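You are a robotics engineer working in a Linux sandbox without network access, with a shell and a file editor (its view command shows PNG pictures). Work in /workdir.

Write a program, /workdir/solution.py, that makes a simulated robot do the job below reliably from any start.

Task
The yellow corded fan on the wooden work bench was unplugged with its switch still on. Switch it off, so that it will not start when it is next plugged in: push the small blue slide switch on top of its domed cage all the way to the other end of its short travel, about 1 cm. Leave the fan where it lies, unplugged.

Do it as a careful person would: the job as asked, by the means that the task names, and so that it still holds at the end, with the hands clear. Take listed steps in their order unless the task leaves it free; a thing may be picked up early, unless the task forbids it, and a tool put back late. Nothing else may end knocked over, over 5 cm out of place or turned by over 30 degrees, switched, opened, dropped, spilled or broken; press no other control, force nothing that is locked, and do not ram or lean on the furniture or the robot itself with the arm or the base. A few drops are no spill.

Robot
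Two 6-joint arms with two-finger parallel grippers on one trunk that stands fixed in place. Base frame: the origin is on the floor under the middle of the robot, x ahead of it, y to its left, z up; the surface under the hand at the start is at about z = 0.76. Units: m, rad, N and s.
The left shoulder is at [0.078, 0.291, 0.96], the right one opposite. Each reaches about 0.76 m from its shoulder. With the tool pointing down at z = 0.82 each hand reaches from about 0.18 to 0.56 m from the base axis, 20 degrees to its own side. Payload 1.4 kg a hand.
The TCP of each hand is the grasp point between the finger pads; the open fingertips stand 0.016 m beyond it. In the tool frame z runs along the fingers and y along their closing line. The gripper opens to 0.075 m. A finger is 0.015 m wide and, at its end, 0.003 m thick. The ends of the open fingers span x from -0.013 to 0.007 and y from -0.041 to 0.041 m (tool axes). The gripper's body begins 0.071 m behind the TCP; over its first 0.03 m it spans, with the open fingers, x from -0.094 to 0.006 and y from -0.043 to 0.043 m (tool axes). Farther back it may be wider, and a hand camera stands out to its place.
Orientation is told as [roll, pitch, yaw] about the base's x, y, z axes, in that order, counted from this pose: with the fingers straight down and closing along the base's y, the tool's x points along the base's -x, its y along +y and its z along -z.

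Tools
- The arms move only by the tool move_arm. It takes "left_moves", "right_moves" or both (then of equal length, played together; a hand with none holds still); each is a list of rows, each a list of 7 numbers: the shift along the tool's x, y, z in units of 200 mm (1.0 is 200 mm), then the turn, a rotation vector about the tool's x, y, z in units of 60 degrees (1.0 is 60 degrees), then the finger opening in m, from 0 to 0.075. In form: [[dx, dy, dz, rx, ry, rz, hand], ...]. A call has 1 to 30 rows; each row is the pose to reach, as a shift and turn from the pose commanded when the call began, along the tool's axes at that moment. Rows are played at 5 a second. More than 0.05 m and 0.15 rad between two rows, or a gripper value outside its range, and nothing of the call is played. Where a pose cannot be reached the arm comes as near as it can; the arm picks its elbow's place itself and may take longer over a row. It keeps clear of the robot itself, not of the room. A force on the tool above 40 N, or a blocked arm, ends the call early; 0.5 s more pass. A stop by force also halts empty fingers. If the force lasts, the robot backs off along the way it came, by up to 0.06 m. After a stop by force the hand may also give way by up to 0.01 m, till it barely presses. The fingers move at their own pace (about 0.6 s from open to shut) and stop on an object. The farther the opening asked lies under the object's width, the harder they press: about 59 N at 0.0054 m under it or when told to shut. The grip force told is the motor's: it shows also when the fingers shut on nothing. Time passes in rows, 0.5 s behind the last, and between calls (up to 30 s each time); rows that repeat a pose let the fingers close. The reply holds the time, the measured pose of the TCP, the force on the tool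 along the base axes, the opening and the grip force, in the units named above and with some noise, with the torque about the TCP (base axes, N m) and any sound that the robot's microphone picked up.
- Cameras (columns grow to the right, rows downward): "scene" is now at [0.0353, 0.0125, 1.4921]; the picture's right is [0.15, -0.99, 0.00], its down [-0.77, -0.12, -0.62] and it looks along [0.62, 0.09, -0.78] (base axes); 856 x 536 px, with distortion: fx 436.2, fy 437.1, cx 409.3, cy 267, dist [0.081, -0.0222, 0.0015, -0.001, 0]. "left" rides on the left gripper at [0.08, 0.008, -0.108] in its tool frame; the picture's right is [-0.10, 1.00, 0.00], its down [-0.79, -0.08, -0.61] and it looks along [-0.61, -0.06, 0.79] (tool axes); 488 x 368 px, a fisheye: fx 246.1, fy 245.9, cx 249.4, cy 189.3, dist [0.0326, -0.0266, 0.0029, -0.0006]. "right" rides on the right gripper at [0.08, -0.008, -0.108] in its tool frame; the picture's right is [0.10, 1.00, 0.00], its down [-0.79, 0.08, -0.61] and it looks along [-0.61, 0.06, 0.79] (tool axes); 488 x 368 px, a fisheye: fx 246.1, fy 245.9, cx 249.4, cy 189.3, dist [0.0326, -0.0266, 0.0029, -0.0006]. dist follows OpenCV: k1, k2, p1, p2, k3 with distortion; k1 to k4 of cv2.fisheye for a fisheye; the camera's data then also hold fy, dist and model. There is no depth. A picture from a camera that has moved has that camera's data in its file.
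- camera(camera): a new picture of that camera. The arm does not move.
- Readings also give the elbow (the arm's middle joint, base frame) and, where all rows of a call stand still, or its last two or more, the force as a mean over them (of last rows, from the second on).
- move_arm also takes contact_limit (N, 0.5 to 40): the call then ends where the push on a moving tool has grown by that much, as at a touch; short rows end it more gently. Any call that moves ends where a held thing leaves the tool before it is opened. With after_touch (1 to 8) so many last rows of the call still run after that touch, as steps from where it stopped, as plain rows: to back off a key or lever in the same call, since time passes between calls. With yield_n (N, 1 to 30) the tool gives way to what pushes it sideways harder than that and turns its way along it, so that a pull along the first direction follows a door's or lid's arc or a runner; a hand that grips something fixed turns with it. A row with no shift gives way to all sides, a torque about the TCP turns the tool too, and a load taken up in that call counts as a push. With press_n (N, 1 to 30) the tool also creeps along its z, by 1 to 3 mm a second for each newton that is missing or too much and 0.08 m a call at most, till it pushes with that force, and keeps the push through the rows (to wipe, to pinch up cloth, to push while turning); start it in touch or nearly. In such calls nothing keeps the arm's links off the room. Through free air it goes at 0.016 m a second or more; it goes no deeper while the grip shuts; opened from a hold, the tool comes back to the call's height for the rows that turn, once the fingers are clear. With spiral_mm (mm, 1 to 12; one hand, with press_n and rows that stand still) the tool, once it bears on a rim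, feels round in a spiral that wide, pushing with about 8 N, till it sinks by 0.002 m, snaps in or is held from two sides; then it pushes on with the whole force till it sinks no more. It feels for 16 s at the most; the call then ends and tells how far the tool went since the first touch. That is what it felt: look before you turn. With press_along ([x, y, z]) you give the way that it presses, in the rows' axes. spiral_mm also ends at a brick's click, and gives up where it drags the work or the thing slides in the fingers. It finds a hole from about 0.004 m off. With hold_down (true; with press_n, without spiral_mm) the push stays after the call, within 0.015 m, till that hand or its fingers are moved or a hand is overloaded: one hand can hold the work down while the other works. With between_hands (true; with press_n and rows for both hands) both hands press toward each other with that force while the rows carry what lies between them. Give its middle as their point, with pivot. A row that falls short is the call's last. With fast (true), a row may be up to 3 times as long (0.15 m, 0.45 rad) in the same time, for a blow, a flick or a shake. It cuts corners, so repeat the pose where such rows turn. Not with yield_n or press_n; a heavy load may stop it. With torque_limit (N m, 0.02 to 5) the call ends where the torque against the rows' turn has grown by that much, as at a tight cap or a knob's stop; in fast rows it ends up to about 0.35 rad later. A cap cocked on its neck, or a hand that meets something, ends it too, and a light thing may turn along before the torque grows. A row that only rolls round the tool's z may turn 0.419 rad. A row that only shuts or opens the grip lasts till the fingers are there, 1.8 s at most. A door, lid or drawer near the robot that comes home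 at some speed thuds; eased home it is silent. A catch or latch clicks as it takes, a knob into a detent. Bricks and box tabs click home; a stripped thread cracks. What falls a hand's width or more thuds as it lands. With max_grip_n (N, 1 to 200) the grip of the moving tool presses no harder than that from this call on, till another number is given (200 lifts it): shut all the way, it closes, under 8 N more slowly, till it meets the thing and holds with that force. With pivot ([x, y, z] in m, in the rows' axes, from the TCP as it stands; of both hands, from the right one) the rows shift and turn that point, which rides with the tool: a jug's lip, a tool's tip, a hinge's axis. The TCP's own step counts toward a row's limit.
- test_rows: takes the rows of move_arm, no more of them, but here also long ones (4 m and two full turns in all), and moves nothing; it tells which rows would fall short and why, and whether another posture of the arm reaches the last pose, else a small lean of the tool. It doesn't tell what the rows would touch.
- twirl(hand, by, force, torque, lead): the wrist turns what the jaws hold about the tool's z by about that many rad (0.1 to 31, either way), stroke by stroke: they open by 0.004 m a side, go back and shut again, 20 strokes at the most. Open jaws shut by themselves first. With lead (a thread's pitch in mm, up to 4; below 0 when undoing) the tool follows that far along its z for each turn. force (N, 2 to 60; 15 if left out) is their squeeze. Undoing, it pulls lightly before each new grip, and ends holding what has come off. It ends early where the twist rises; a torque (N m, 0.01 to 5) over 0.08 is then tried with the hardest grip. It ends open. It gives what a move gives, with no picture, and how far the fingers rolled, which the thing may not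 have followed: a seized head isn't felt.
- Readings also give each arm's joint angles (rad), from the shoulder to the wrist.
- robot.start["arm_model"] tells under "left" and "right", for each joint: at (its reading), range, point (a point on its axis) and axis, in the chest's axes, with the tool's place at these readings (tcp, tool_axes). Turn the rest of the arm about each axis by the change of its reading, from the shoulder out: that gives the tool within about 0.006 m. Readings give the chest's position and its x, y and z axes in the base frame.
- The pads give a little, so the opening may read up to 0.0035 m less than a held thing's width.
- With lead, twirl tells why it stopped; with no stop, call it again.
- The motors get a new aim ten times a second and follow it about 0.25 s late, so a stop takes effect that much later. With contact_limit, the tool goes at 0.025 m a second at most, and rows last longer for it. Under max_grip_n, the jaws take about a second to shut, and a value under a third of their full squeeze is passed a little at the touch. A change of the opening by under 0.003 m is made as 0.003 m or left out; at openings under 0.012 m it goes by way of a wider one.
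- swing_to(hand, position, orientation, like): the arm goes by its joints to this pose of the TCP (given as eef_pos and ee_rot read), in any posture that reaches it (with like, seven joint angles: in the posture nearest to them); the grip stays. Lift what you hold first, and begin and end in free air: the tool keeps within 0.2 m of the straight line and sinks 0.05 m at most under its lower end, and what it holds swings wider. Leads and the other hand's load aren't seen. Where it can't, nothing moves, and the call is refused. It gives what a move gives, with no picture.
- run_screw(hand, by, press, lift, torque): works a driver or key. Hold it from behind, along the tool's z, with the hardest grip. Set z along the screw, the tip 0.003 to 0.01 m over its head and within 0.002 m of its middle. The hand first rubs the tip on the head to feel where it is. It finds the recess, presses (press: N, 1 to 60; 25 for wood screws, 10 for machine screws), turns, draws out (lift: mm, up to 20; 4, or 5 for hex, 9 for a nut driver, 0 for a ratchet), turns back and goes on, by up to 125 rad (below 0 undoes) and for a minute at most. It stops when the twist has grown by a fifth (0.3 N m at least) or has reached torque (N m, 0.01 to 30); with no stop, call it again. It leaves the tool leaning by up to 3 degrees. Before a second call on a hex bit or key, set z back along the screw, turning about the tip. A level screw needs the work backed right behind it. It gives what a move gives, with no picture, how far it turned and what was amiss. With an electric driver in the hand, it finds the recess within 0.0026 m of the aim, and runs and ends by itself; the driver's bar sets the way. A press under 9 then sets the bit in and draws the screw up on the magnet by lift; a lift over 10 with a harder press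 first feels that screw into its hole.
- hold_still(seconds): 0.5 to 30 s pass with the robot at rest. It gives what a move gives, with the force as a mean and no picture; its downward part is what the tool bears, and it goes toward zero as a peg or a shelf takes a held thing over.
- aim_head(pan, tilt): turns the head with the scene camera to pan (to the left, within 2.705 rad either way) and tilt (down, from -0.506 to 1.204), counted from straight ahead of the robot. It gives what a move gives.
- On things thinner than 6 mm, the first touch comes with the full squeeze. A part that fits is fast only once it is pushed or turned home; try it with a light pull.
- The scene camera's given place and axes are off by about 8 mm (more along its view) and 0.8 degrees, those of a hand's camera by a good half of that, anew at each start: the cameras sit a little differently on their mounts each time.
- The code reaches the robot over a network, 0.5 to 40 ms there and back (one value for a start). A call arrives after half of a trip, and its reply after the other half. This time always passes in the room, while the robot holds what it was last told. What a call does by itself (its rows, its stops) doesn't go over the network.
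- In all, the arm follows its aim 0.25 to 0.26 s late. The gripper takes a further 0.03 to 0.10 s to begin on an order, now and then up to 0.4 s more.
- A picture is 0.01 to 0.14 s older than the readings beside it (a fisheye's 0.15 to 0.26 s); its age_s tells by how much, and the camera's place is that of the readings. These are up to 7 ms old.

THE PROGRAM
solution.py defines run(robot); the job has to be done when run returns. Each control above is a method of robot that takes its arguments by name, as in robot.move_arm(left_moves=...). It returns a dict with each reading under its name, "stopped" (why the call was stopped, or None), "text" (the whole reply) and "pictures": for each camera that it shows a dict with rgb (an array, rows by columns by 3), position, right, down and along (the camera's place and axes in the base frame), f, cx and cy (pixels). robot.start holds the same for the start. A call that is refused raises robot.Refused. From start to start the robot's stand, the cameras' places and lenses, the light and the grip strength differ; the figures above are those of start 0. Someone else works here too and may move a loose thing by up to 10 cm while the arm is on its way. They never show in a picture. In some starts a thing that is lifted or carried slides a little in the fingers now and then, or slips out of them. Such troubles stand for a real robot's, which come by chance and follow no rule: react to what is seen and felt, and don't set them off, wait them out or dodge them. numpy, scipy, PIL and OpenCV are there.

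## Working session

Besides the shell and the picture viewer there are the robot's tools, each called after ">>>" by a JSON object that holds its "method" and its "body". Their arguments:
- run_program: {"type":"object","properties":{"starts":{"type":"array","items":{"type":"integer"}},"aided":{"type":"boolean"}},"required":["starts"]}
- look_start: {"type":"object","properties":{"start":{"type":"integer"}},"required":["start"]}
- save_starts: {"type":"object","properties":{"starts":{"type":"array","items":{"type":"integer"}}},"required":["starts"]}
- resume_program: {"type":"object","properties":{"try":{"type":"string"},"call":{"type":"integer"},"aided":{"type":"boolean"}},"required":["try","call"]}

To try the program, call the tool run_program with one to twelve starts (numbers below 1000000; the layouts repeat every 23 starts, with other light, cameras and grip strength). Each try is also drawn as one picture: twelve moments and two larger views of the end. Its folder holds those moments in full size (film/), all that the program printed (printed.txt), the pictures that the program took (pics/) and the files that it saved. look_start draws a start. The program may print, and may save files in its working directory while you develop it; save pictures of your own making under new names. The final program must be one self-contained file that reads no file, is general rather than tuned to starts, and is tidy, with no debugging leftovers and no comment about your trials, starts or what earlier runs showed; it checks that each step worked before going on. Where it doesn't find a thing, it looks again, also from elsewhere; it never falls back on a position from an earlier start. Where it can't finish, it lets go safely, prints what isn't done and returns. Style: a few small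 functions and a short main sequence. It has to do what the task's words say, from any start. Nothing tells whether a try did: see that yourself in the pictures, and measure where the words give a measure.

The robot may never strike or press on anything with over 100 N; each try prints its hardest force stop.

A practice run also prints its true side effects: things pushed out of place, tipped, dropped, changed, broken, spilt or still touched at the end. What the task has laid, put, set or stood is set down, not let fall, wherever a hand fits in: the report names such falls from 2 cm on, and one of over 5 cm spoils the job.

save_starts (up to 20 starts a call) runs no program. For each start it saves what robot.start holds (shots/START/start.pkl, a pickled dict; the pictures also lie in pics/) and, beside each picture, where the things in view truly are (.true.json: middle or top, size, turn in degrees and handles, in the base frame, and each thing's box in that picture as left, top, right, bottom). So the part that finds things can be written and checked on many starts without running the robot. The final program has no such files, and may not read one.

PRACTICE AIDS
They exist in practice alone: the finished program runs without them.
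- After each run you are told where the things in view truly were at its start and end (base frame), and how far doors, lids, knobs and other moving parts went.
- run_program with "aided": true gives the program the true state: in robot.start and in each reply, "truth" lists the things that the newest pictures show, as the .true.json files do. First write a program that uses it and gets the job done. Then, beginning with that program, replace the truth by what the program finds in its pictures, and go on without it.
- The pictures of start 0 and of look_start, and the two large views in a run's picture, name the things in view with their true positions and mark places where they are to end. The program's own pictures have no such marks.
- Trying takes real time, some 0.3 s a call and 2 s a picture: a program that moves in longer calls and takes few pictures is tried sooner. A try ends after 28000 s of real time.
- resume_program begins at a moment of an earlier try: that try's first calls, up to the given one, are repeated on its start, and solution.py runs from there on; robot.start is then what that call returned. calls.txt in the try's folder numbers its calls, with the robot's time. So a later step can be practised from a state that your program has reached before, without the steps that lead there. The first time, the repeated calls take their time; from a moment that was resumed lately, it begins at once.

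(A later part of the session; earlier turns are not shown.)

```bash
cd /workdir && grep -E '^ move (49|5[0-9]|6[0-2]) ' runs/012_start1/log.txt | cut -c1-160; cat > summ.py <<'E'
import sys,glob,re,numpy as np
np.set_printoptions(precision=1,suppress=True,linewidth=200)
def vec(s): return np.array(s.split(),float)
for d in sorted(sum([glob.glob(f'runs/{a}_start*') for a in sys.argv[1:]],[]),key=lambda d:(d[:8],int(d.split('start')[1]))):
    L=open(d+'/log.txt').read().split('\n')
    looks={h:[re.match(r'LOOK (\d+) . tip \[(.*?)\] \[(.*?)\] q (\S+)',l).groups() for l in L if l.startswith('LOOK') and l.split()[2]==h] for h in 'rl'}
    mv=[re.match(r' move (\d+) (.) now \[(.*?)\] \[(.*?)\] aim-now \[(.*?)\] \[(.*?)\] F \[(.*?)\] gap (\S+) q3 (\S+)',l).groups() for l in L if l.startswith(' move')]
    ids=[m[0] for m in mv];pull=[m for m in mv if ids.count(m[0])==2 and float(m[7])<20]
    sv=[l for l in L if l.startswith('SURVEY')];P=[vec(re.search(r'\[(.*?)\]',l).group(1)) for l in sv];Y=[float(l.split('yaw')[1].split()[0]) for l in sv]
    o=d.split('/')[1]
    for h in 'rl':
        if looks[h]: o+=f" | {h} n{len(looks[h])} {vec(looks[h][-1][1])} q{min(x[3] for x in looks[h])}"
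        p=[m for m in pull if m[1]==h]
        if p: o+=f" g{p[0][7]} off{max(np.linalg.norm(vec(m[4])) for m in p):.0f} F{max(np.linalg.norm(vec(m[6])) for m in p):.0f}"
    o+=f" | steps {len(pull)//2-1} lean {[l.split()[-1][:-1] for l in L if l.startswith('LEAN')]} moved {(P[-1]-P[0])[:2]} {Y[-1]-Y[0]:.1f} tr {[l.split('travel')[1].split()[0] for l in sv]}"
    o+=' '+str([l.split('[')[1].split(']')[0] for l in L if 'TEXT' in l and 'test_rows' not in l])
    print(o)
E
python3 summ.py 011 012
```

```text
 move 49 l now [ 647.  -115.8  904.4] [ -0.4 -68.5 -24.5] aim-now [-2.6  0.5 -6.8] [ 1.2  1.3 -0.9] F [ 3.1 -1.9 -0.1] gap 14.1 q3 0.87
 move 50 l now [ 646.8 -116.1  904.8] [ -1.1 -69.2 -23.3] aim-now [-5.3  1.  -7.3] [ 1.9  2.  -2.1] F [ 8.6 -7.8 -0.5] gap 14.1 q3 0.90
 move 50 r now [ 574.7 -224.7  849. ] [ -0.9 -45.8  -8.5] aim-now [-0.1 -0.9 -2.8] [-0.4  0.3  0.4] F [-2.6  0.   0.7] gap 7.6 q3 1.76
 move 51 l now [ 646.4 -116.4  904.7] [ -0.8 -69.1 -23.5] aim-now [-7.9  2.  -7.6] [ 2.2  2.6 -2.9] F [ 6.9 -4.8 -0.3] gap 14.1 q3 0.89
 move 51 r now [ 574.7 -224.7  849. ] [ -0.9 -45.8  -8.5] aim-now [-0.2 -1.1 -2.8] [-0.6  0.3  0.4] F [-2.9 -0.7  1.7] gap 7.6 q3 1.76
 move 52 l now [ 646.4 -116.1  904.9] [ -1.3 -69.4 -23.2] aim-now [-10.8   2.6  -8.1] [ 3.   3.5 -4.1] F [12.5 -9.5  0. ] gap 14.1 q3 0.91
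 move 52 r now [ 574.7 -224.7  849. ] [ -0.9 -45.8  -8.5] aim-now [-0.3 -1.4 -2.8] [-0.7  0.3  0.4] F [-5.8 -1.1  1.8] gap 7.6 q3 1.76
 move 53 l now [ 645.3 -116.   904.3] [ -1.1 -69.2 -23.4] aim-now [-12.6   3.1  -8. ] [ 3.4  4.2 -4.9] F [ 2.6 -1.9 -0.2] gap 14.1 q3 0.91
 move 53 r now [ 574.3 -224.1  849. ] [ -1.  -45.7  -8.3] aim-now [-0.1 -2.2 -2.8] [-0.7  0.2  0.3] F [-6.8  0.2  1. ] gap 7.6 q3 1.76
 move 54 l now [ 644.3 -114.9  905.2] [ -0.5 -69.  -23.9] aim-now [-14.7   2.7  -8.8] [ 3.3  4.7 -5.2] F [ 14.2 -12.5   0. ] gap 14.1 q3 0.92
 move 54 r now [ 574.2 -223.7  849.2] [ -1.  -45.7  -8.2] aim-now [ 0.3 -3.5 -3. ] [-0.8  0.2 -0. ] F [-2.3  0.1  1.5] gap 7.6 q3 1.76
 move 55 l now [ 643.8 -114.3  904.6] [ -0.3 -68.8 -24. ] aim-now [-17.2   1.7  -9.1] [ 3.1  4.9 -5.6] F [ 9.2 -7.5  0. ] gap 14.1 q3 0.92
 move 55 r now [ 574.1 -223.4  849.1] [ -1.  -45.7  -8.2] aim-now [ 0.8 -5.  -3.1] [-0.8  0.1 -0.3] F [-6.5 -0.6  1.1] gap 7.6 q3 1.76
 move 56 l now [ 642.3 -113.2  904.7] [  0.1 -68.5 -24.4] aim-now [-18.7  -0.3  -9.4] [ 2.5  4.9 -5.6] F [11.3 -7.6  0.8] gap 14.1 q3 0.93
 move 56 r now [ 573.5 -222.5  849.2] [ -0.9 -45.6  -8. ] aim-now [ 1.9 -7.5 -3.3] [-1.  -0.1 -0.8] F [-3.2  2.7  2.4] gap 7.6 q3 1.76
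 move 57 l now [ 640.3 -110.8  904.4] [  0.4 -68.1 -24.5] aim-now [-20.   -4.7  -9.5] [ 1.8  4.5 -5.7] F [ 9.6 -6.3 -0.7] gap 14.1 q3 0.95
 move 57 r now [ 573.  -220.6  849. ] [ -0.8 -45.4  -7.7] aim-now [  3.4 -11.9  -3.2] [-1.2 -0.5 -1.6] F [-7.3  0.1  2.8] gap 7.6 q3 1.75
 move 58 l now [ 639.6 -110.4  904.8] [  0.2 -68.4 -24.4] aim-now [-22.6  -9.2  -9.9] [ 1.4  4.4 -5.9] F [11.3 -6.9 -0.2] gap 14.1 q3 0.97
 move 58 r now [ 572.9 -220.5  849. ] [ -0.8 -45.3  -7.7] aim-now [  5.1 -16.3  -3.1] [-1.4 -1.  -2.4] F [-6.4  1.4  1.9] gap 7.6 q3 1.75
 move 59 l now [ 638.5 -110.9  904.3] [  0.2 -68.4 -24.4] aim-now [-24.9 -13.1  -9.8] [ 1.   4.2 -6.1] F [ 4.8 -0.9  0. ] gap 14.1 q3 0.97
 move 59 r now [ 573.1 -220.8  849. ] [ -0.8 -45.4  -7.8] aim-now [  6.5 -20.5  -3.1] [-1.6 -1.4 -3.1] F [-10.3   0.2   3.5] gap 7.6 q3 1.75
 move 60 l now [ 631.4 -115.1  904.2] [  0.6 -67.8 -25.8] aim-now [-21.1 -12.7  -9.6] [ 0.1  3.5 -4.9] F [ 6.7 -3.6  0.5] gap 14.1 q3 0.99
 move 60 r now [ 573.8 -225.   848.9] [ -0.9 -45.6  -8.9] aim-now [  7.3 -20.5  -3. ] [-1.7 -1.6 -2.7] F [-6.6  1.6  3.8] gap 7.6 q3 1.75
 move 61 l now [ 630.7 -115.   905.2] [ -0.6 -68.9 -24.5] aim-now [-23.3 -12.  -10.4] [ 0.6  3.8 -5.2] F [ 14.7 -10.4  -0.1] gap 14.1 q3 1.03
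 move 61 r now [ 573.9 -224.8  849. ] [ -0.9 -45.6  -8.7] aim-now [  7.9 -20.6  -3. ] [-1.8 -1.8 -2.5] F [-4.7  2.7  4.5] gap 7.6 q3 1.75
 move 62 l now [ 632.4 -112.8  904.4] [ -0.6 -69.1 -24. ] aim-now [-1.8 -2.2  0.8] [-0.   0.2 -0.5] F [-0.4 -0.1 -0.4] gap 14.1 q3 1.03
 move 62 r now [ 573.3 -223.   849. ] [ -0.8 -45.5  -8.4] aim-now [ 0.6 -1.9  0. ] [-0.1 -0.1 -0.3] F [-3.4 -0.9  0.1] gap 7.6 q3 1.75
011_start0 | r n6 [ -53.6 -105.1  102. ] q0.88 g7.7 off11 F9 | l n8 [  9.2  15.9 141.8] q0.83 g10.9 off22 F15 | steps 10 lean ['0'] moved [-1.9  2.3] 0.3 tr ['0.98', '-0.06'] ["'heard: click'"]
012_start1 | r n5 [ -52.6 -102.7  103.4] q0.92 g7.6 off22 F11 | l n7 [  9.3  14.7 142.2] q0.72 g14.1 off30 F19 | steps 12 lean ['-0.35'] moved [-1.8  3. ] 0.6 tr ['0.99', '0.03'] ["'heard: click'"]
012_start5 | r n5 [ -54.5 -106.6  101.5] q0.71 g7.8 off10 F7 | l n9 [  9.2  15.3 141.3] q0.74 g10.9 off29 F16 | steps 11 lean ['0'] moved [-2.6  1.2] 0.8 tr ['0.90', '0.02'] ["'heard: click'"]
012_start9 | r n6 [ -54.3 -102.6  104.6] q0.80 g7.7 off10 F9 | l n6 [  9.6  15.2 141.3] q0.74 g11.0 off21 F12 | steps 9 lean ['0'] moved [-1.7  2.1] -0.1 tr ['0.96', '-0.06'] ["'heard: click'"]
012_start10 | r n6 [ -52.6 -103.3  103.8] q0.83 g7.8 off4 F6 | l n7 [  8.5  13.9 141.7] q0.73 g14.3 off18 F19 | steps 8 lean ['-0.35'] moved [0.4 2.9] 0.0 tr ['1.21', '0.06'] ["'heard: click'"]
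```

>>> {"method": "run_program", "body": {"starts": [2,3,4,6,7,8,11,12], "aided": true}}

```text
start 2: the program ran to its end; ended at 64 s after 56 calls; force stops 0; side effects: none; picture: runs/013_start2/film.png
truly, at the start (base frame, m): desk fan switch middle [0.614, 0.006, 0.905], slid to 0.012 (shut 0.0, open 0.012); desk fan motor cage middle [0.609, -0.018, 0.843], turned 3.0 degrees; tester screwdriver middle [0.537, 0.179, 0.768], turned -7.0 degrees; desk fan impeller middle [0.609, -0.009, 0.797], turned to -0.0 degrees (shut 0.0, open 360.0); desk fan cord middle [0.604, -0.288, 0.784]; desk fan middle [0.609, -0.009, 0.776], turned 3.0 degrees; paint brush middle [0.533, 0.288, 0.768], turned 8.0 degrees; desk fan plug middle [0.613, -0.29, 0.767], turned 103.0 degrees
truly, at the end (base frame, m): desk fan switch middle [0.601, 0.006, 0.905], slid to 0.0 (shut 0.0, open 0.012); paint brush middle [0.533, 0.288, 0.768], turned 8.0 degrees; tester screwdriver middle [0.537, 0.179, 0.768], turned -7.0 degrees; dust cloth middle [0.518, 0.464, 0.761], its own corners [[0.403, 0.553, 0.761], [0.426, 0.358, 0.761], [0.622, 0.38, 0.761], [0.6, 0.574, 0.761]], 100% lying open; desk fan cord middle [0.604, -0.287, 0.784]; desk fan screw 4 middle [0.536, -0.088, 0.792], turned 3.0 degrees; desk fan plug middle [0.613, -0.29, 0.767], turned 103.0 degrees; spray bottle trigger middle [0.734, 0.413, 0.985], turned to -0.0 degrees (shut 0.0, open 20.0); sponge middle [0.538, -0.573, 0.776]; desk fan motor cage middle [0.608, -0.017, 0.843], turned 3.0 degrees
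truly, parts that move: desk fan switch slides from 0 (shut) to 12 (open) mm: 12 at the start, -0 to 12 on the way, 0 at the end; desk fan impeller turns from 0 (shut) to 360 (open) degrees: -0 at the start, -0.1 to -0 on the way, -0.1 at the end; spray bottle trigger turns from 0 (shut) to 20 (open) degrees: -0 at the start, -0 to -0 on the way, -0 at the end
The fan's switch is off.

start 3: the program ran to its end; ended at 68 s after 68 calls; force stops 0; side effects: none; picture: runs/013_start3/film.png
truly, at the start (base frame, m): desk fan switch middle [0.64, 0.08, 0.905], slid to 0.012 (shut 0.0, open 0.012); tester screwdriver middle [0.557, 0.25, 0.768], turned -5.0 degrees; desk fan motor cage middle [0.636, 0.056, 0.843], turned 5.0 degrees; desk fan impeller middle [0.635, 0.065, 0.797], turned to -0.0 degrees (shut 0.0, open 360.0); paint brush middle [0.548, 0.358, 0.768], turned 10.0 degrees; desk fan middle [0.635, 0.065, 0.776], turned 5.0 degrees; spares drawer middle [0.433, -0.25, 0.644], slid to 0.0 (shut 0.0, open 0.32)
truly, at the end (base frame, m): desk fan switch middle [0.628, 0.078, 0.905], slid to 0.0 (shut 0.0, open 0.012); tester screwdriver middle [0.557, 0.25, 0.768], turned -5.0 degrees; paint brush middle [0.548, 0.358, 0.768], turned 10.0 degrees; dust cloth middle [0.526, 0.534, 0.761], its own corners [[0.408, 0.619, 0.761], [0.438, 0.425, 0.761], [0.634, 0.454, 0.761], [0.604, 0.648, 0.761]], 100% lying open; desk fan cord middle [0.641, -0.214, 0.784]; spares drawer middle [0.433, -0.25, 0.644], slid to 0.0 (shut 0.0, open 0.32); sponge middle [0.587, -0.502, 0.776]; desk fan motor cage middle [0.636, 0.055, 0.843], turned 5.0 degrees; desk fan plug middle [0.651, -0.216, 0.767], turned 105.0 degrees; desk fan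 screw 4 middle [0.566, -0.018, 0.792], turned 5.0 degrees
truly, parts that move: desk fan switch slides from 0 (shut) to 12 (open) mm: 12 at the start, -0 to 12 on the way, 0 at the end; desk fan impeller turns from 0 (shut) to 360 (open) degrees: -0 at the start, -0.1 to -0 on the way, -0.1 at the end; spares drawer slides from 0 (shut) to 320 (open) mm: 0 at the start, 0 to 0 on the way, 0 at the end; spray bottle trigger turns from 0 (shut) to 20 (open) degrees: -0 at the start, -0 to -0 on the way, -0 at the end
The fan's switch is off.

start 4: the program ran to its end; ended at 63 s after 58 calls; force stops 0; side effects: none; picture: runs/013_start4/film.png
truly, at the start (base frame, m): desk fan switch middle [0.626, 0.004, 0.905], slid to 0.012 (shut 0.0, open 0.012); tester screwdriver middle [0.544, 0.175, 0.768], turned -5.0 degrees; desk fan motor cage middle [0.622, -0.02, 0.843], turned 5.0 degrees; paint brush middle [0.536, 0.284, 0.768], turned 10.0 degrees; desk fan impeller middle [0.621, -0.01, 0.797], turned to -0.0 degrees (shut 0.0, open 360.0); desk fan middle [0.621, -0.01, 0.776], turned 5.0 degrees
truly, at the end (base frame, m): desk fan switch middle [0.614, 0.004, 0.905], slid to 0.0 (shut 0.0, open 0.012); paint brush middle [0.536, 0.284, 0.768], turned 10.0 degrees; tester screwdriver middle [0.544, 0.175, 0.768], turned -5.0 degrees; dust cloth middle [0.515, 0.46, 0.761], its own corners [[0.398, 0.545, 0.761], [0.426, 0.351, 0.761], [0.622, 0.378, 0.761], [0.594, 0.572, 0.761]], 100% lying open; desk fan screw 4 middle [0.552, -0.092, 0.792], turned 5.0 degrees; desk fan cord middle [0.625, -0.289, 0.784]; spares drawer middle [0.416, -0.324, 0.644], slid to 0.0 (shut 0.0, open 0.32); desk fan plug middle [0.634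, -0.291, 0.767], turned 105.0 degrees; spray bottle trigger middle [0.733, 0.415, 0.985], turned to -0.0 degrees (shut 0.0, open 20.0); desk fan motor cage middle [0.622, -0.019, 0.843], turned 5.0 degrees
truly, parts that move: desk fan switch slides from 0 (shut) to 12 (open) mm: 12 at the start, -0 to 12 on the way, 0 at the end; desk fan impeller turns from 0 (shut) to 360 (open) degrees: -0 at the start, -0 to -0 on the way, -0 at the end; spares drawer slides from 0 (shut) to 320 (open) mm: 0 at the start, 0 to 0 on the way, 0 at the end; spray bottle trigger turns from 0 (shut) to 20 (open) degrees: -0 at the start, -0 to -0 on the way, -0 at the end
The fan's switch is off.

start 6: the program ran to its end; ended at 60 s after 56 calls; force stops 0; side effects: none; picture: runs/013_start6/film.png
truly, at the start (base frame, m): desk fan switch middle [0.652, 0.102, 0.905], slid to 0.012 (shut 0.0, open 0.012); tester screwdriver middle [0.566, 0.272, 0.768], turned -4.0 degrees; desk fan motor cage middle [0.649, 0.079, 0.843], turned 6.0 degrees; desk fan impeller middle [0.648, 0.088, 0.797], turned to -0.0 degrees (shut 0.0, open 360.0); desk fan middle [0.648, 0.088, 0.776], turned 6.0 degrees; paint brush middle [0.556, 0.38, 0.768], turned 11.0 degrees; spares drawer middle [0.45, -0.23, 0.644], slid to 0.0 (shut 0.0, open 0.32)
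truly, at the end (base frame, m): desk fan switch middle [0.639, 0.102, 0.905], slid to 0.0 (shut 0.0, open 0.012); tester screwdriver middle [0.566, 0.272, 0.768], turned -4.0 degrees; paint brush middle [0.556, 0.38, 0.768], turned 11.0 degrees; spares drawer middle [0.45, -0.23, 0.644], slid to 0.0 (shut 0.0, open 0.32); sponge middle [0.608, -0.48, 0.776]; desk fan cord middle [0.658, -0.191, 0.784]; dust cloth middle [0.531, 0.555, 0.761], its own corners [[0.412, 0.638, 0.761], [0.445, 0.444, 0.761], [0.64, 0.476, 0.761], [0.608, 0.67, 0.761]], 100% lying open; desk fan motor cage middle [0.648, 0.08, 0.843], turned 6.0 degrees
truly, parts that move: desk fan switch slides from 0 (shut) to 12 (open) mm: 12 at the start, -0 to 12 on the way, 0 at the end; desk fan impeller turns from 0 (shut) to 360 (open) degrees: -0 at the start, -0.1 to -0 on the way, -0.1 at the end; spares drawer slides from 0 (shut) to 320 (open) mm: 0 at the start, 0 to 0 on the way, 0 at the end; spray bottle trigger turns from 0 (shut) to 20 (open) degrees: -0 at the start, -0 to -0 on the way, -0 at the end
The fan's switch is off.

start 7: the program ran to its end; ended at 69 s after 62 calls; force stops 0; side effects: none; picture: runs/013_start7/film.png
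truly, at the start (base frame, m): desk fan switch middle [0.657, -0.012, 0.905], slid to 0.012 (shut 0.0, open 0.012); tester screwdriver middle [0.582, 0.162, 0.768], turned -7.0 degrees; desk fan motor cage middle [0.652, -0.036, 0.843], turned 3.0 degrees; paint brush middle [0.578, 0.27, 0.768], turned 8.0 degrees
truly, at the end (base frame, m): desk fan switch middle [0.643, -0.009, 0.905], slid to 0.0 (shut 0.0, open 0.012); paint brush middle [0.578, 0.27, 0.768], turned 8.0 degrees; tester screwdriver middle [0.582, 0.162, 0.768], turned -7.0 degrees; dust cloth middle [0.564, 0.447, 0.761], its own corners [[0.451, 0.537, 0.761], [0.471, 0.342, 0.761], [0.668, 0.362, 0.761], [0.648, 0.556, 0.761]], 100% lying open; desk fan screw 4 middle [0.577, -0.103, 0.792], turned 3.0 degrees; tool drawer middle [0.408, 0.258, 0.644], slid to 0.0 (shut 0.0, open 0.32); desk fan cord middle [0.644, -0.305, 0.784]; spares drawer middle [0.434, -0.332, 0.644], slid to 0.0 (shut 0.0, open 0.32); desk fan plug middle [0.654, -0.308, 0.767], turned 103.0 degrees
truly, parts that move: desk fan switch slides from 0 (shut) to 12 (open) mm: 12 at the start, -0 to 12 on the way, 0 at the end; tool drawer slides from 0 (shut) to 320 (open) mm: 0 at the start, 0 to 0 on the way, 0 at the end; spares drawer slides from 0 (shut) to 320 (open) mm: 0 at the start, 0 to 0 on the way, 0 at the end; desk fan impeller turns from 0 (shut) to 360 (open) degrees: -0 at the start, -0.2 to -0 on the way, -0.2 at the end; spray bottle trigger turns from 0 (shut) to 20 (open) degrees: -0 at the start, -0 to -0 on the way, -0 at the end
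The fan's switch is off.

start 8: the program ran to its end; ended at 66 s after 64 calls; force stops 0; side effects: none; picture: runs/013_start8/film.png
truly, at the start (base frame, m): desk fan switch middle [0.647, 0.033, 0.905], slid to 0.012 (shut 0.0, open 0.012); tester screwdriver middle [0.573, 0.208, 0.768], turned -8.0 degrees; desk fan motor cage middle [0.642, 0.009, 0.843], turned 2.0 degrees; paint brush middle [0.571, 0.316, 0.768], turned 7.0 degrees; spares drawer middle [0.422, -0.285, 0.644], slid to 0.0 (shut 0.0, open 0.32); desk fan cord middle [0.633, -0.26, 0.784]; desk fan impeller middle [0.642, 0.019, 0.797], turned to -0.0 degrees (shut 0.0, open 360.0); desk fan plug middle [0.642, -0.263, 0.767], turned 102.0 degrees; desk fan middle [0.642, 0.019, 0.776], turned 2.0 degrees
truly, at the end (base frame, m): desk fan switch middle [0.647, 0.032, 0.905], slid to 0.012 (shut 0.0, open 0.012); tester screwdriver middle [0.573, 0.208, 0.768], turned -8.0 degrees; paint brush middle [0.571, 0.316, 0.768], turned 7.0 degrees; dust cloth middle [0.558, 0.493, 0.761], its own corners [[0.445, 0.584, 0.761], [0.464, 0.389, 0.761], [0.662, 0.407, 0.761], [0.643, 0.602, 0.761]], 100% lying open; desk fan cord middle [0.633, -0.26, 0.784]; spares drawer middle [0.422, -0.285, 0.644], slid to 0.0 (shut 0.0, open 0.32); spray bottle trigger middle [0.774, 0.438, 0.985], turned to -0.0 degrees (shut 0.0, open 20.0); desk fan plug middle [0.642, -0.263, 0.767], turned 102.0 degrees; desk fan motor cage middle [0.642, 0.009, 0.843], turned 3.0 degrees; sponge middle [0.563, -0.545, 0.776]; desk fan impeller middle [0.641, 0.018, 0.797], turned to -0.1 degrees (shut 0.0, open 360.0); spray bottle middle [0.788, 0.404, 0.895], turned -68.0 degrees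; screw dish middle [0.754, 0.233, 0.772], turned -88.0 degrees; desk fan middle [0.641, 0.018, 0.776], turned 3.0 degrees
truly, parts that move: desk fan switch slides from 0 (shut) to 12 (open) mm: 12 at the start, 11.9 to 12 on the way, 12 at the end; spares drawer slides from 0 (shut) to 320 (open) mm: 0 at the start, 0 to 0 on the way, 0 at the end; desk fan impeller turns from 0 (shut) to 360 (open) degrees: -0 at the start, -0.1 to -0 on the way, -0.1 at the end; spray bottle trigger turns from 0 (shut) to 20 (open) degrees: -0 at the start, -0 to -0 on the way, -0 at the end
Letting go to look again: a move was stopped: stopped in row 1 (left hand): the arm was blocked (arm near the other arm); the commanded pose is now the measured one.
Not done: the fan's switch is still on.

start 11: the program ran to its end; ended at 68 s after 63 calls; force stops 0; side effects: none; picture: runs/013_start11/film.png
truly, at the start (base frame, m): desk fan switch middle [0.63, 0.028, 0.905], slid to 0.012 (shut 0.0, open 0.012); tester screwdriver middle [0.547, 0.199, 0.768], turned -5.0 degrees; paint brush middle [0.539, 0.307, 0.768], turned 10.0 degrees; desk fan motor cage middle [0.626, 0.004, 0.843], turned 5.0 degrees; desk fan impeller middle [0.625, 0.013, 0.797], turned to -0.0 degrees (shut 0.0, open 360.0); desk fan middle [0.625, 0.013, 0.776], turned 5.0 degrees
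truly, at the end (base frame, m): desk fan switch middle [0.614, 0.029, 0.905], slid to 0.0 (shut 0.0, open 0.012); tester screwdriver middle [0.547, 0.199, 0.768], turned -5.0 degrees; paint brush middle [0.539, 0.307, 0.768], turned 10.0 degrees; dust cloth middle [0.518, 0.483, 0.761], its own corners [[0.4, 0.567, 0.761], [0.429, 0.374, 0.761], [0.625, 0.402, 0.761], [0.596, 0.596, 0.761]], 100% lying open; desk fan cord middle [0.63, -0.265, 0.784]; spares drawer middle [0.422, -0.301, 0.644], slid to 0.0 (shut 0.0, open 0.32); desk fan plug middle [0.64, -0.268, 0.767], turned 105.0 degrees; spray bottle trigger middle [0.736, 0.439, 0.985], turned to -0.0 degrees (shut 0.0, open 20.0); sponge middle [0.575, -0.553, 0.776]
truly, parts that move: desk fan switch slides from 0 (shut) to 12 (open) mm: 12 at the start, -0 to 12 on the way, 0 at the end; desk fan impeller turns from 0 (shut) to 360 (open) degrees: -0 at the start, -0.8 to -0 on the way, -0.8 at the end; spray bottle trigger turns from 0 (shut) to 20 (open) degrees: -0 at the start, -0 to -0 on the way, -0 at the end; spares drawer slides from 0 (shut) to 320 (open) mm: 0 at the start, 0 to 0 on the way, 0 at the end
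The fan's switch is off.

start 12: the program ran to its end; ended at 71 s after 68 calls; force stops 0; side effects: none; picture: runs/013_start12/film.png
truly, at the start (base frame, m): tester screwdriver middle [0.58, 0.237, 0.768], turned -8.0 degrees; desk fan motor cage middle [0.648, 0.038, 0.843], turned 2.0 degrees; paint brush middle [0.578, 0.345, 0.768], turned 7.0 degrees; desk fan impeller middle [0.648, 0.048, 0.797], turned to -0.0 degrees (shut 0.0, open 360.0); desk fan middle [0.648, 0.048, 0.776], turned 2.0 degrees; spares drawer middle [0.427, -0.255, 0.644], slid to 0.0 (shut 0.0, open 0.32)
truly, at the end (base frame, m): desk fan switch middle [0.64, 0.065, 0.905], slid to 0.0 (shut 0.0, open 0.012); tester screwdriver middle [0.58, 0.237, 0.768], turned -8.0 degrees; paint brush middle [0.578, 0.345, 0.768], turned 7.0 degrees; tool drawer middle [0.408, 0.335, 0.644], slid to 0.0 (shut 0.0, open 0.32); desk fan cord middle [0.637, -0.231, 0.784]; spares drawer middle [0.427, -0.255, 0.644], slid to 0.0 (shut 0.0, open 0.32); sponge middle [0.566, -0.515, 0.776]; dust cloth middle [0.567, 0.522, 0.761], its own corners [[0.454, 0.614, 0.761], [0.472, 0.418, 0.761], [0.67, 0.436, 0.761], [0.652, 0.631, 0.761]], 100% lying open; desk fan plug middle [0.646, -0.234, 0.767], turned 102.0 degrees; desk fan screw 4 middle [0.573, -0.028, 0.792], turned 2.0 degrees; desk fan motor cage middle [0.646, 0.042, 0.843], turned 2.0 degrees
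truly, parts that move: desk fan impeller turns from 0 (shut) to 360 (open) degrees: -0 at the start, -0 to -0 on the way, -0 at the end; spares drawer slides from 0 (shut) to 320 (open) mm: 0 at the start, 0 to 0 on the way, 0 at the end; desk fan switch slides from 0 (shut) to 12 (open) mm: 12 at the start, -0 to 12 on the way, 0 at the end; tool drawer slides from 0 (shut) to 320 (open) mm: 0 at the start, 0 to 0 on the way, 0 at the end; spray bottle trigger turns from 0 (shut) to 20 (open) degrees: -0 at the start, -0 to -0 on the way, -0 at the end
The fan's switch is off.
```

```bash
cd /workdir && python3 summ.py 013 | cut -c1-260; tail -n 36 runs/013_start8/log.txt | cut -c1-200; ls runs/013_start8/film
```

```text
013_start2 | r n4 [ -52.7 -106.2  102.9] q0.85 g7.7 off7 F5 | l n5 [  7.9  15.4 142.6] q0.75 g11.0 off21 F17 | steps 9 lean ['0'] moved [-0.6  0.9] 0.3 tr ['0.95', '-0.08'] ["'heard: click'"]
013_start3 | r n4 [ -53.6 -106.9  102.8] q0.91 g7.7 off5 F6 | l n9 [  9.4  13.3 143.2] q0.77 g10.9 off18 F14 | steps 9 lean ['0'] moved [-0.5 -0.6] 0.2 tr ['1.01', '0.08'] ["'heard: click'"]
013_start4 | r n5 [ -52.1 -104.3  101.6] q0.90 g7.9 off4 F6 | l n5 [  7.8  12.  142.2] q0.80 g11.2 off20 F12 | steps 8 lean ['0'] moved [0.  0.4] 0.0 tr ['0.94', '-0.04'] ["'heard: click'"]
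013_start6 | r n4 [ -54.2 -104.6  103.5] q0.89 g7.8 off10 F8 | l n5 [ 10.   14.9 143.1] q0.78 g11.2 off19 F15 | steps 9 lean ['0'] moved [-1.2  1. ] -0.3 tr ['1.04', '-0.04'] ["'heard: click'"]
013_start7 | r n4 [ -53.  -105.2  103. ] q0.85 g7.7 off13 F8 | l n7 [  8.9  14.6 142. ] q0.78 g11.0 off20 F20 | steps 9 lean ['0'] moved [-1.   3.2] 0.3 tr ['1.05', '0.02'] ["'heard: click'"]
013_start8 | r n5 [ -54.1 -105.3  105.9] q0.90 g7.6 off5 F4 | l n8 [  8.6  13.  143.2] q0.81 g11.2 off14 F8 | steps 4 lean ['0'] moved [-0.9 -0.6] 0.5 tr ['0.94', '0.98'] ["'stops so far: 1', 'stopped in row 1 (left hand): the arm was blocked (arm near the oth
013_start11 | r n5 [ -53.4 -105.3  100.2] q0.85 g7.8 off25 F10 | l n5 [  9.8  12.2 143.2] q0.80 g11.1 off24 F16 | steps 13 lean ['0'] moved [-4.2  3.2] 1.5 tr ['0.99', '0.07'] ["'heard: click'"]
013_start12 | r n5 [ -52.9 -102.5  101.6] q0.87 g7.8 off11 F5 | l n8 [  7.1  13.6 143. ] q0.74 g10.9 off14 F14 | steps 9 lean ['0'] moved [-2.6  3.9] 0.4 tr ['0.94', '-0.04'] ["'heard: click'"]
LOOK 37 l tip [  6.2  10.  143.2] [ -0.3 -63.4  -0.3] q 0.91 shift [1.2 1.1 1.3] (0.012, ([0.642, 0.009, 0.843], 2.0, 0))
 move 38 l now [652.6  36.8 905.1] [ -4.6 -62.    6.7] aim-now [ 2.2  0.6 15.6] [-1.6 -1.   1.6] F [ 0.7  0.  -2.5] gap 34.4 q3 1.20
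LOOK 40 l tip [  8.4  16.5 145.7] [ -0.  -62.7  -0.8] q 0.96 shift [-0.7 -0.9  0.7] (0.012, ([0.642, 0.009, 0.843], 2.0, 0))
 move 41 l now [654.6  35.2 918.1] [ -4.7 -62.6   7.7] aim-now [ 0.1 -0.9 11.5] [-1.5 -0.8  1.5] F [-1.7  1.7 -2.5] gap 34.4 q3 1.15
LOOK 43 l tip [  8.3  14.  159.9] [  2.4 -63.3  -4.7] q 0.81 shift [ 2.  -0.  -1.2] (0.012, ([0.642, 0.009, 0.843], 2.0, 0))
 move 44 l now [654.4  34.4 916.2] [ -8.  -62.8  13. ] aim-now [-0.  -2.1 -3.9] [-0.4 -0.   0.7] F [-5.6  3.5 -0.2] gap 34.4 q3 1.15
LOOK 46 l tip [ 11.4  13.7 158.3] [ -1.5 -63.2  -0.9] q 0.97 shift [-3.3 -0.9 -0.3] (0.012, ([0.642, 0.009, 0.843], 2.0, 0))
 move 47 l now [652.7  32.7 901.2] [ -7.1 -62.7  14.7] aim-now [-1.6 -2.3 -4.5] [ 0.2  0.  -0.2] F [-0.4  1.2  1.3] gap 34.4 q3 1.14
LOOK 49 l tip [  8.6  13.  143.2] [ -2.3 -64.7   1.4] q 0.84 shift [1.  0.  0.1] (0.012, ([0.642, 0.009, 0.843], 2.0, 0))
 move 50 l now [652.7  31.  901.3] [ -7.4 -62.7  14.5] aim-now [-1.6 -0.7 -4.6] [0.5 0.  0.1] F [-1.1  1.3  1.2] gap 11.2 q3 1.14
 move 51 l now [652.7  30.9 901.4] [ -7.4 -62.8  14.4] aim-now [-4.5 -1.1 -4.7] [0.5 0.1 0.2] F [ 2.2 -0.3  2.4] gap 11.2 q3 1.14
 move 51 r now [589.9 -83.7 877. ] [ -0.3 -53.8   0.8] aim-now [ 1.1 -1.7 -4.8] [-0.4  0.3 -0.1] F [-2.9 -2.1 -0.6] gap 7.6 q3 1.58
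 move 52 l now [652.7  30.9 901.3] [ -7.3 -62.8  14.3] aim-now [-7.5 -1.5 -4.6] [0.4 0.2 0.4] F [ 2.5 -0.7  1.4] gap 11.2 q3 1.14
 move 52 r now [589.9 -83.7 877.1] [ -0.3 -53.8   0.8] aim-now [ 1.  -1.6 -4.9] [-0.1  0.3 -0.5] F [0.5 0.2 0.7] gap 7.6 q3 1.58
 move 53 l now [652.4  30.8 901.5] [ -7.1 -63.1  13.9] aim-now [-10.2  -1.7  -4.7] [0.1 0.6 0.9] F [ 6.6 -3.1  1.8] gap 11.2 q3 1.16
 move 53 r now [589.8 -83.4 877. ] [ -0.3 -53.8   0.8] aim-now [ 1.  -1.8 -4.9] [ 0.2  0.3 -0.9] F [-0.9 -1.   0.9] gap 7.6 q3 1.58
 move 54 l now [652.3  30.7 901.4] [ -7.1 -63.1  13.9] aim-now [-13.1  -1.9  -4.8] [-0.1  1.   1.5] F [ 5.1 -0.3  1.3] gap 11.2 q3 1.16
 move 54 r now [589.8 -83.5 876.9] [ -0.3 -53.8   0.8] aim-now [ 1.  -1.9 -4.8] [ 0.4  0.3 -1.3] F [-3.6 -1.8  0.7] gap 7.6 q3 1.58
   TEXT 55 move_arm ['stops so far: 1', 'stopped in row 1 (left hand): the arm was blocked (arm near the other arm); the commanded pose is now the measured one'] stopped in row 1 (left hand): the arm 
   TEXT 56 move_arm ['stops so far: 1'] None
 move 56 l now [652.9  31.3 901.4] [ -6.6 -63.1  13.1] aim-now [-0.  -0.1  0. ] [0.  0.  0.1] F [0.2 1.1 1.3] gap 11.2 q3 1.16
 move 56 r now [589.8 -82.7 877.3] [ -0.3 -53.8   1. ] aim-now [-0.1  0.   0.1] [0. 0. 0.] F [ 0.3  0.5 -0.1] gap 7.6 q3 1.58
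   TEXT 57 move_arm ['stops so far: 1'] None
 move 57 l now [653.1  31.2 901.5] [ -7.4 -63.1  14.1] aim-now [-0.2  0.  -0.1] [ 0.8  0.  -0.9] F [ 0.4 -2.   0.2] gap 34.4 q3 1.16
   TEXT 58 move_arm ['stops so far: 1'] None
 move 58 l now [646.6  31.4 901.4] [ -6.5 -62.7  13.2] aim-now [-55.9  -6.5  61.6] [-0.1 -0.4 -0.1] F [ 5.5 -3.3 -1.7] gap 34.4 q3 1.19
   TEXT 59 move_arm ['stops so far: 1'] None
 move 59 r now [589.9 -83.  877.3] [ -0.3 -53.8   1. ] aim-now [-0.2  0.3  0.1] [0. 0. 0.] F [0.1 0.4 0.4] gap 33.6 q3 1.58
   TEXT 60 move_arm ['stops so far: 1'] None
 move 60 r now [538.1 -83.8 944.7] [ -0.5 -53.8   1.3] aim-now [-4.9  0.5  4. ] [ 0.2  0.  -0.3] F [ 3.6  1.6 -0.5] gap 33.6 q3 1.68
   TEXT 61 move_arm ['stops so far: 1'] None
 move 61 l now [383.4 302.8 976.9] [  0.1 -28.8 -10.9] aim-now [-53.4  -2.8  53.1] [-0.1  0.2 -0.6] F [ 2.9 -0.2  0.6] gap 34.4 q3 1.90
 move 61 r now [ 330.1 -297.9 1025.1] [ -0.1 -27.9  11.2] aim-now [-0.1 -2.1  4.9] [ 0.1 -0.7  0.3] F [ 0.2  2.  -1.7] gap 33.6 q3 1.83
   TEXT 62 aim_head ['stops so far: 1'] None
   TEXT 63 hold_still ['stops so far: 1'] None
SURVEY [650.7  14.2 759.8] yaw 2.5 q 1.00 travel 0.98 (0.012, ([0.642, 0.009, 0.843], 3.0, 0))
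00_0s.png
01_6s.png
02_12s.png
03_18s.png
04_24s.png
05_30s.png
06_40s.png
07_46s.png
08_52s.png
09_57s.png
10_66s.png
11_66s.png
```

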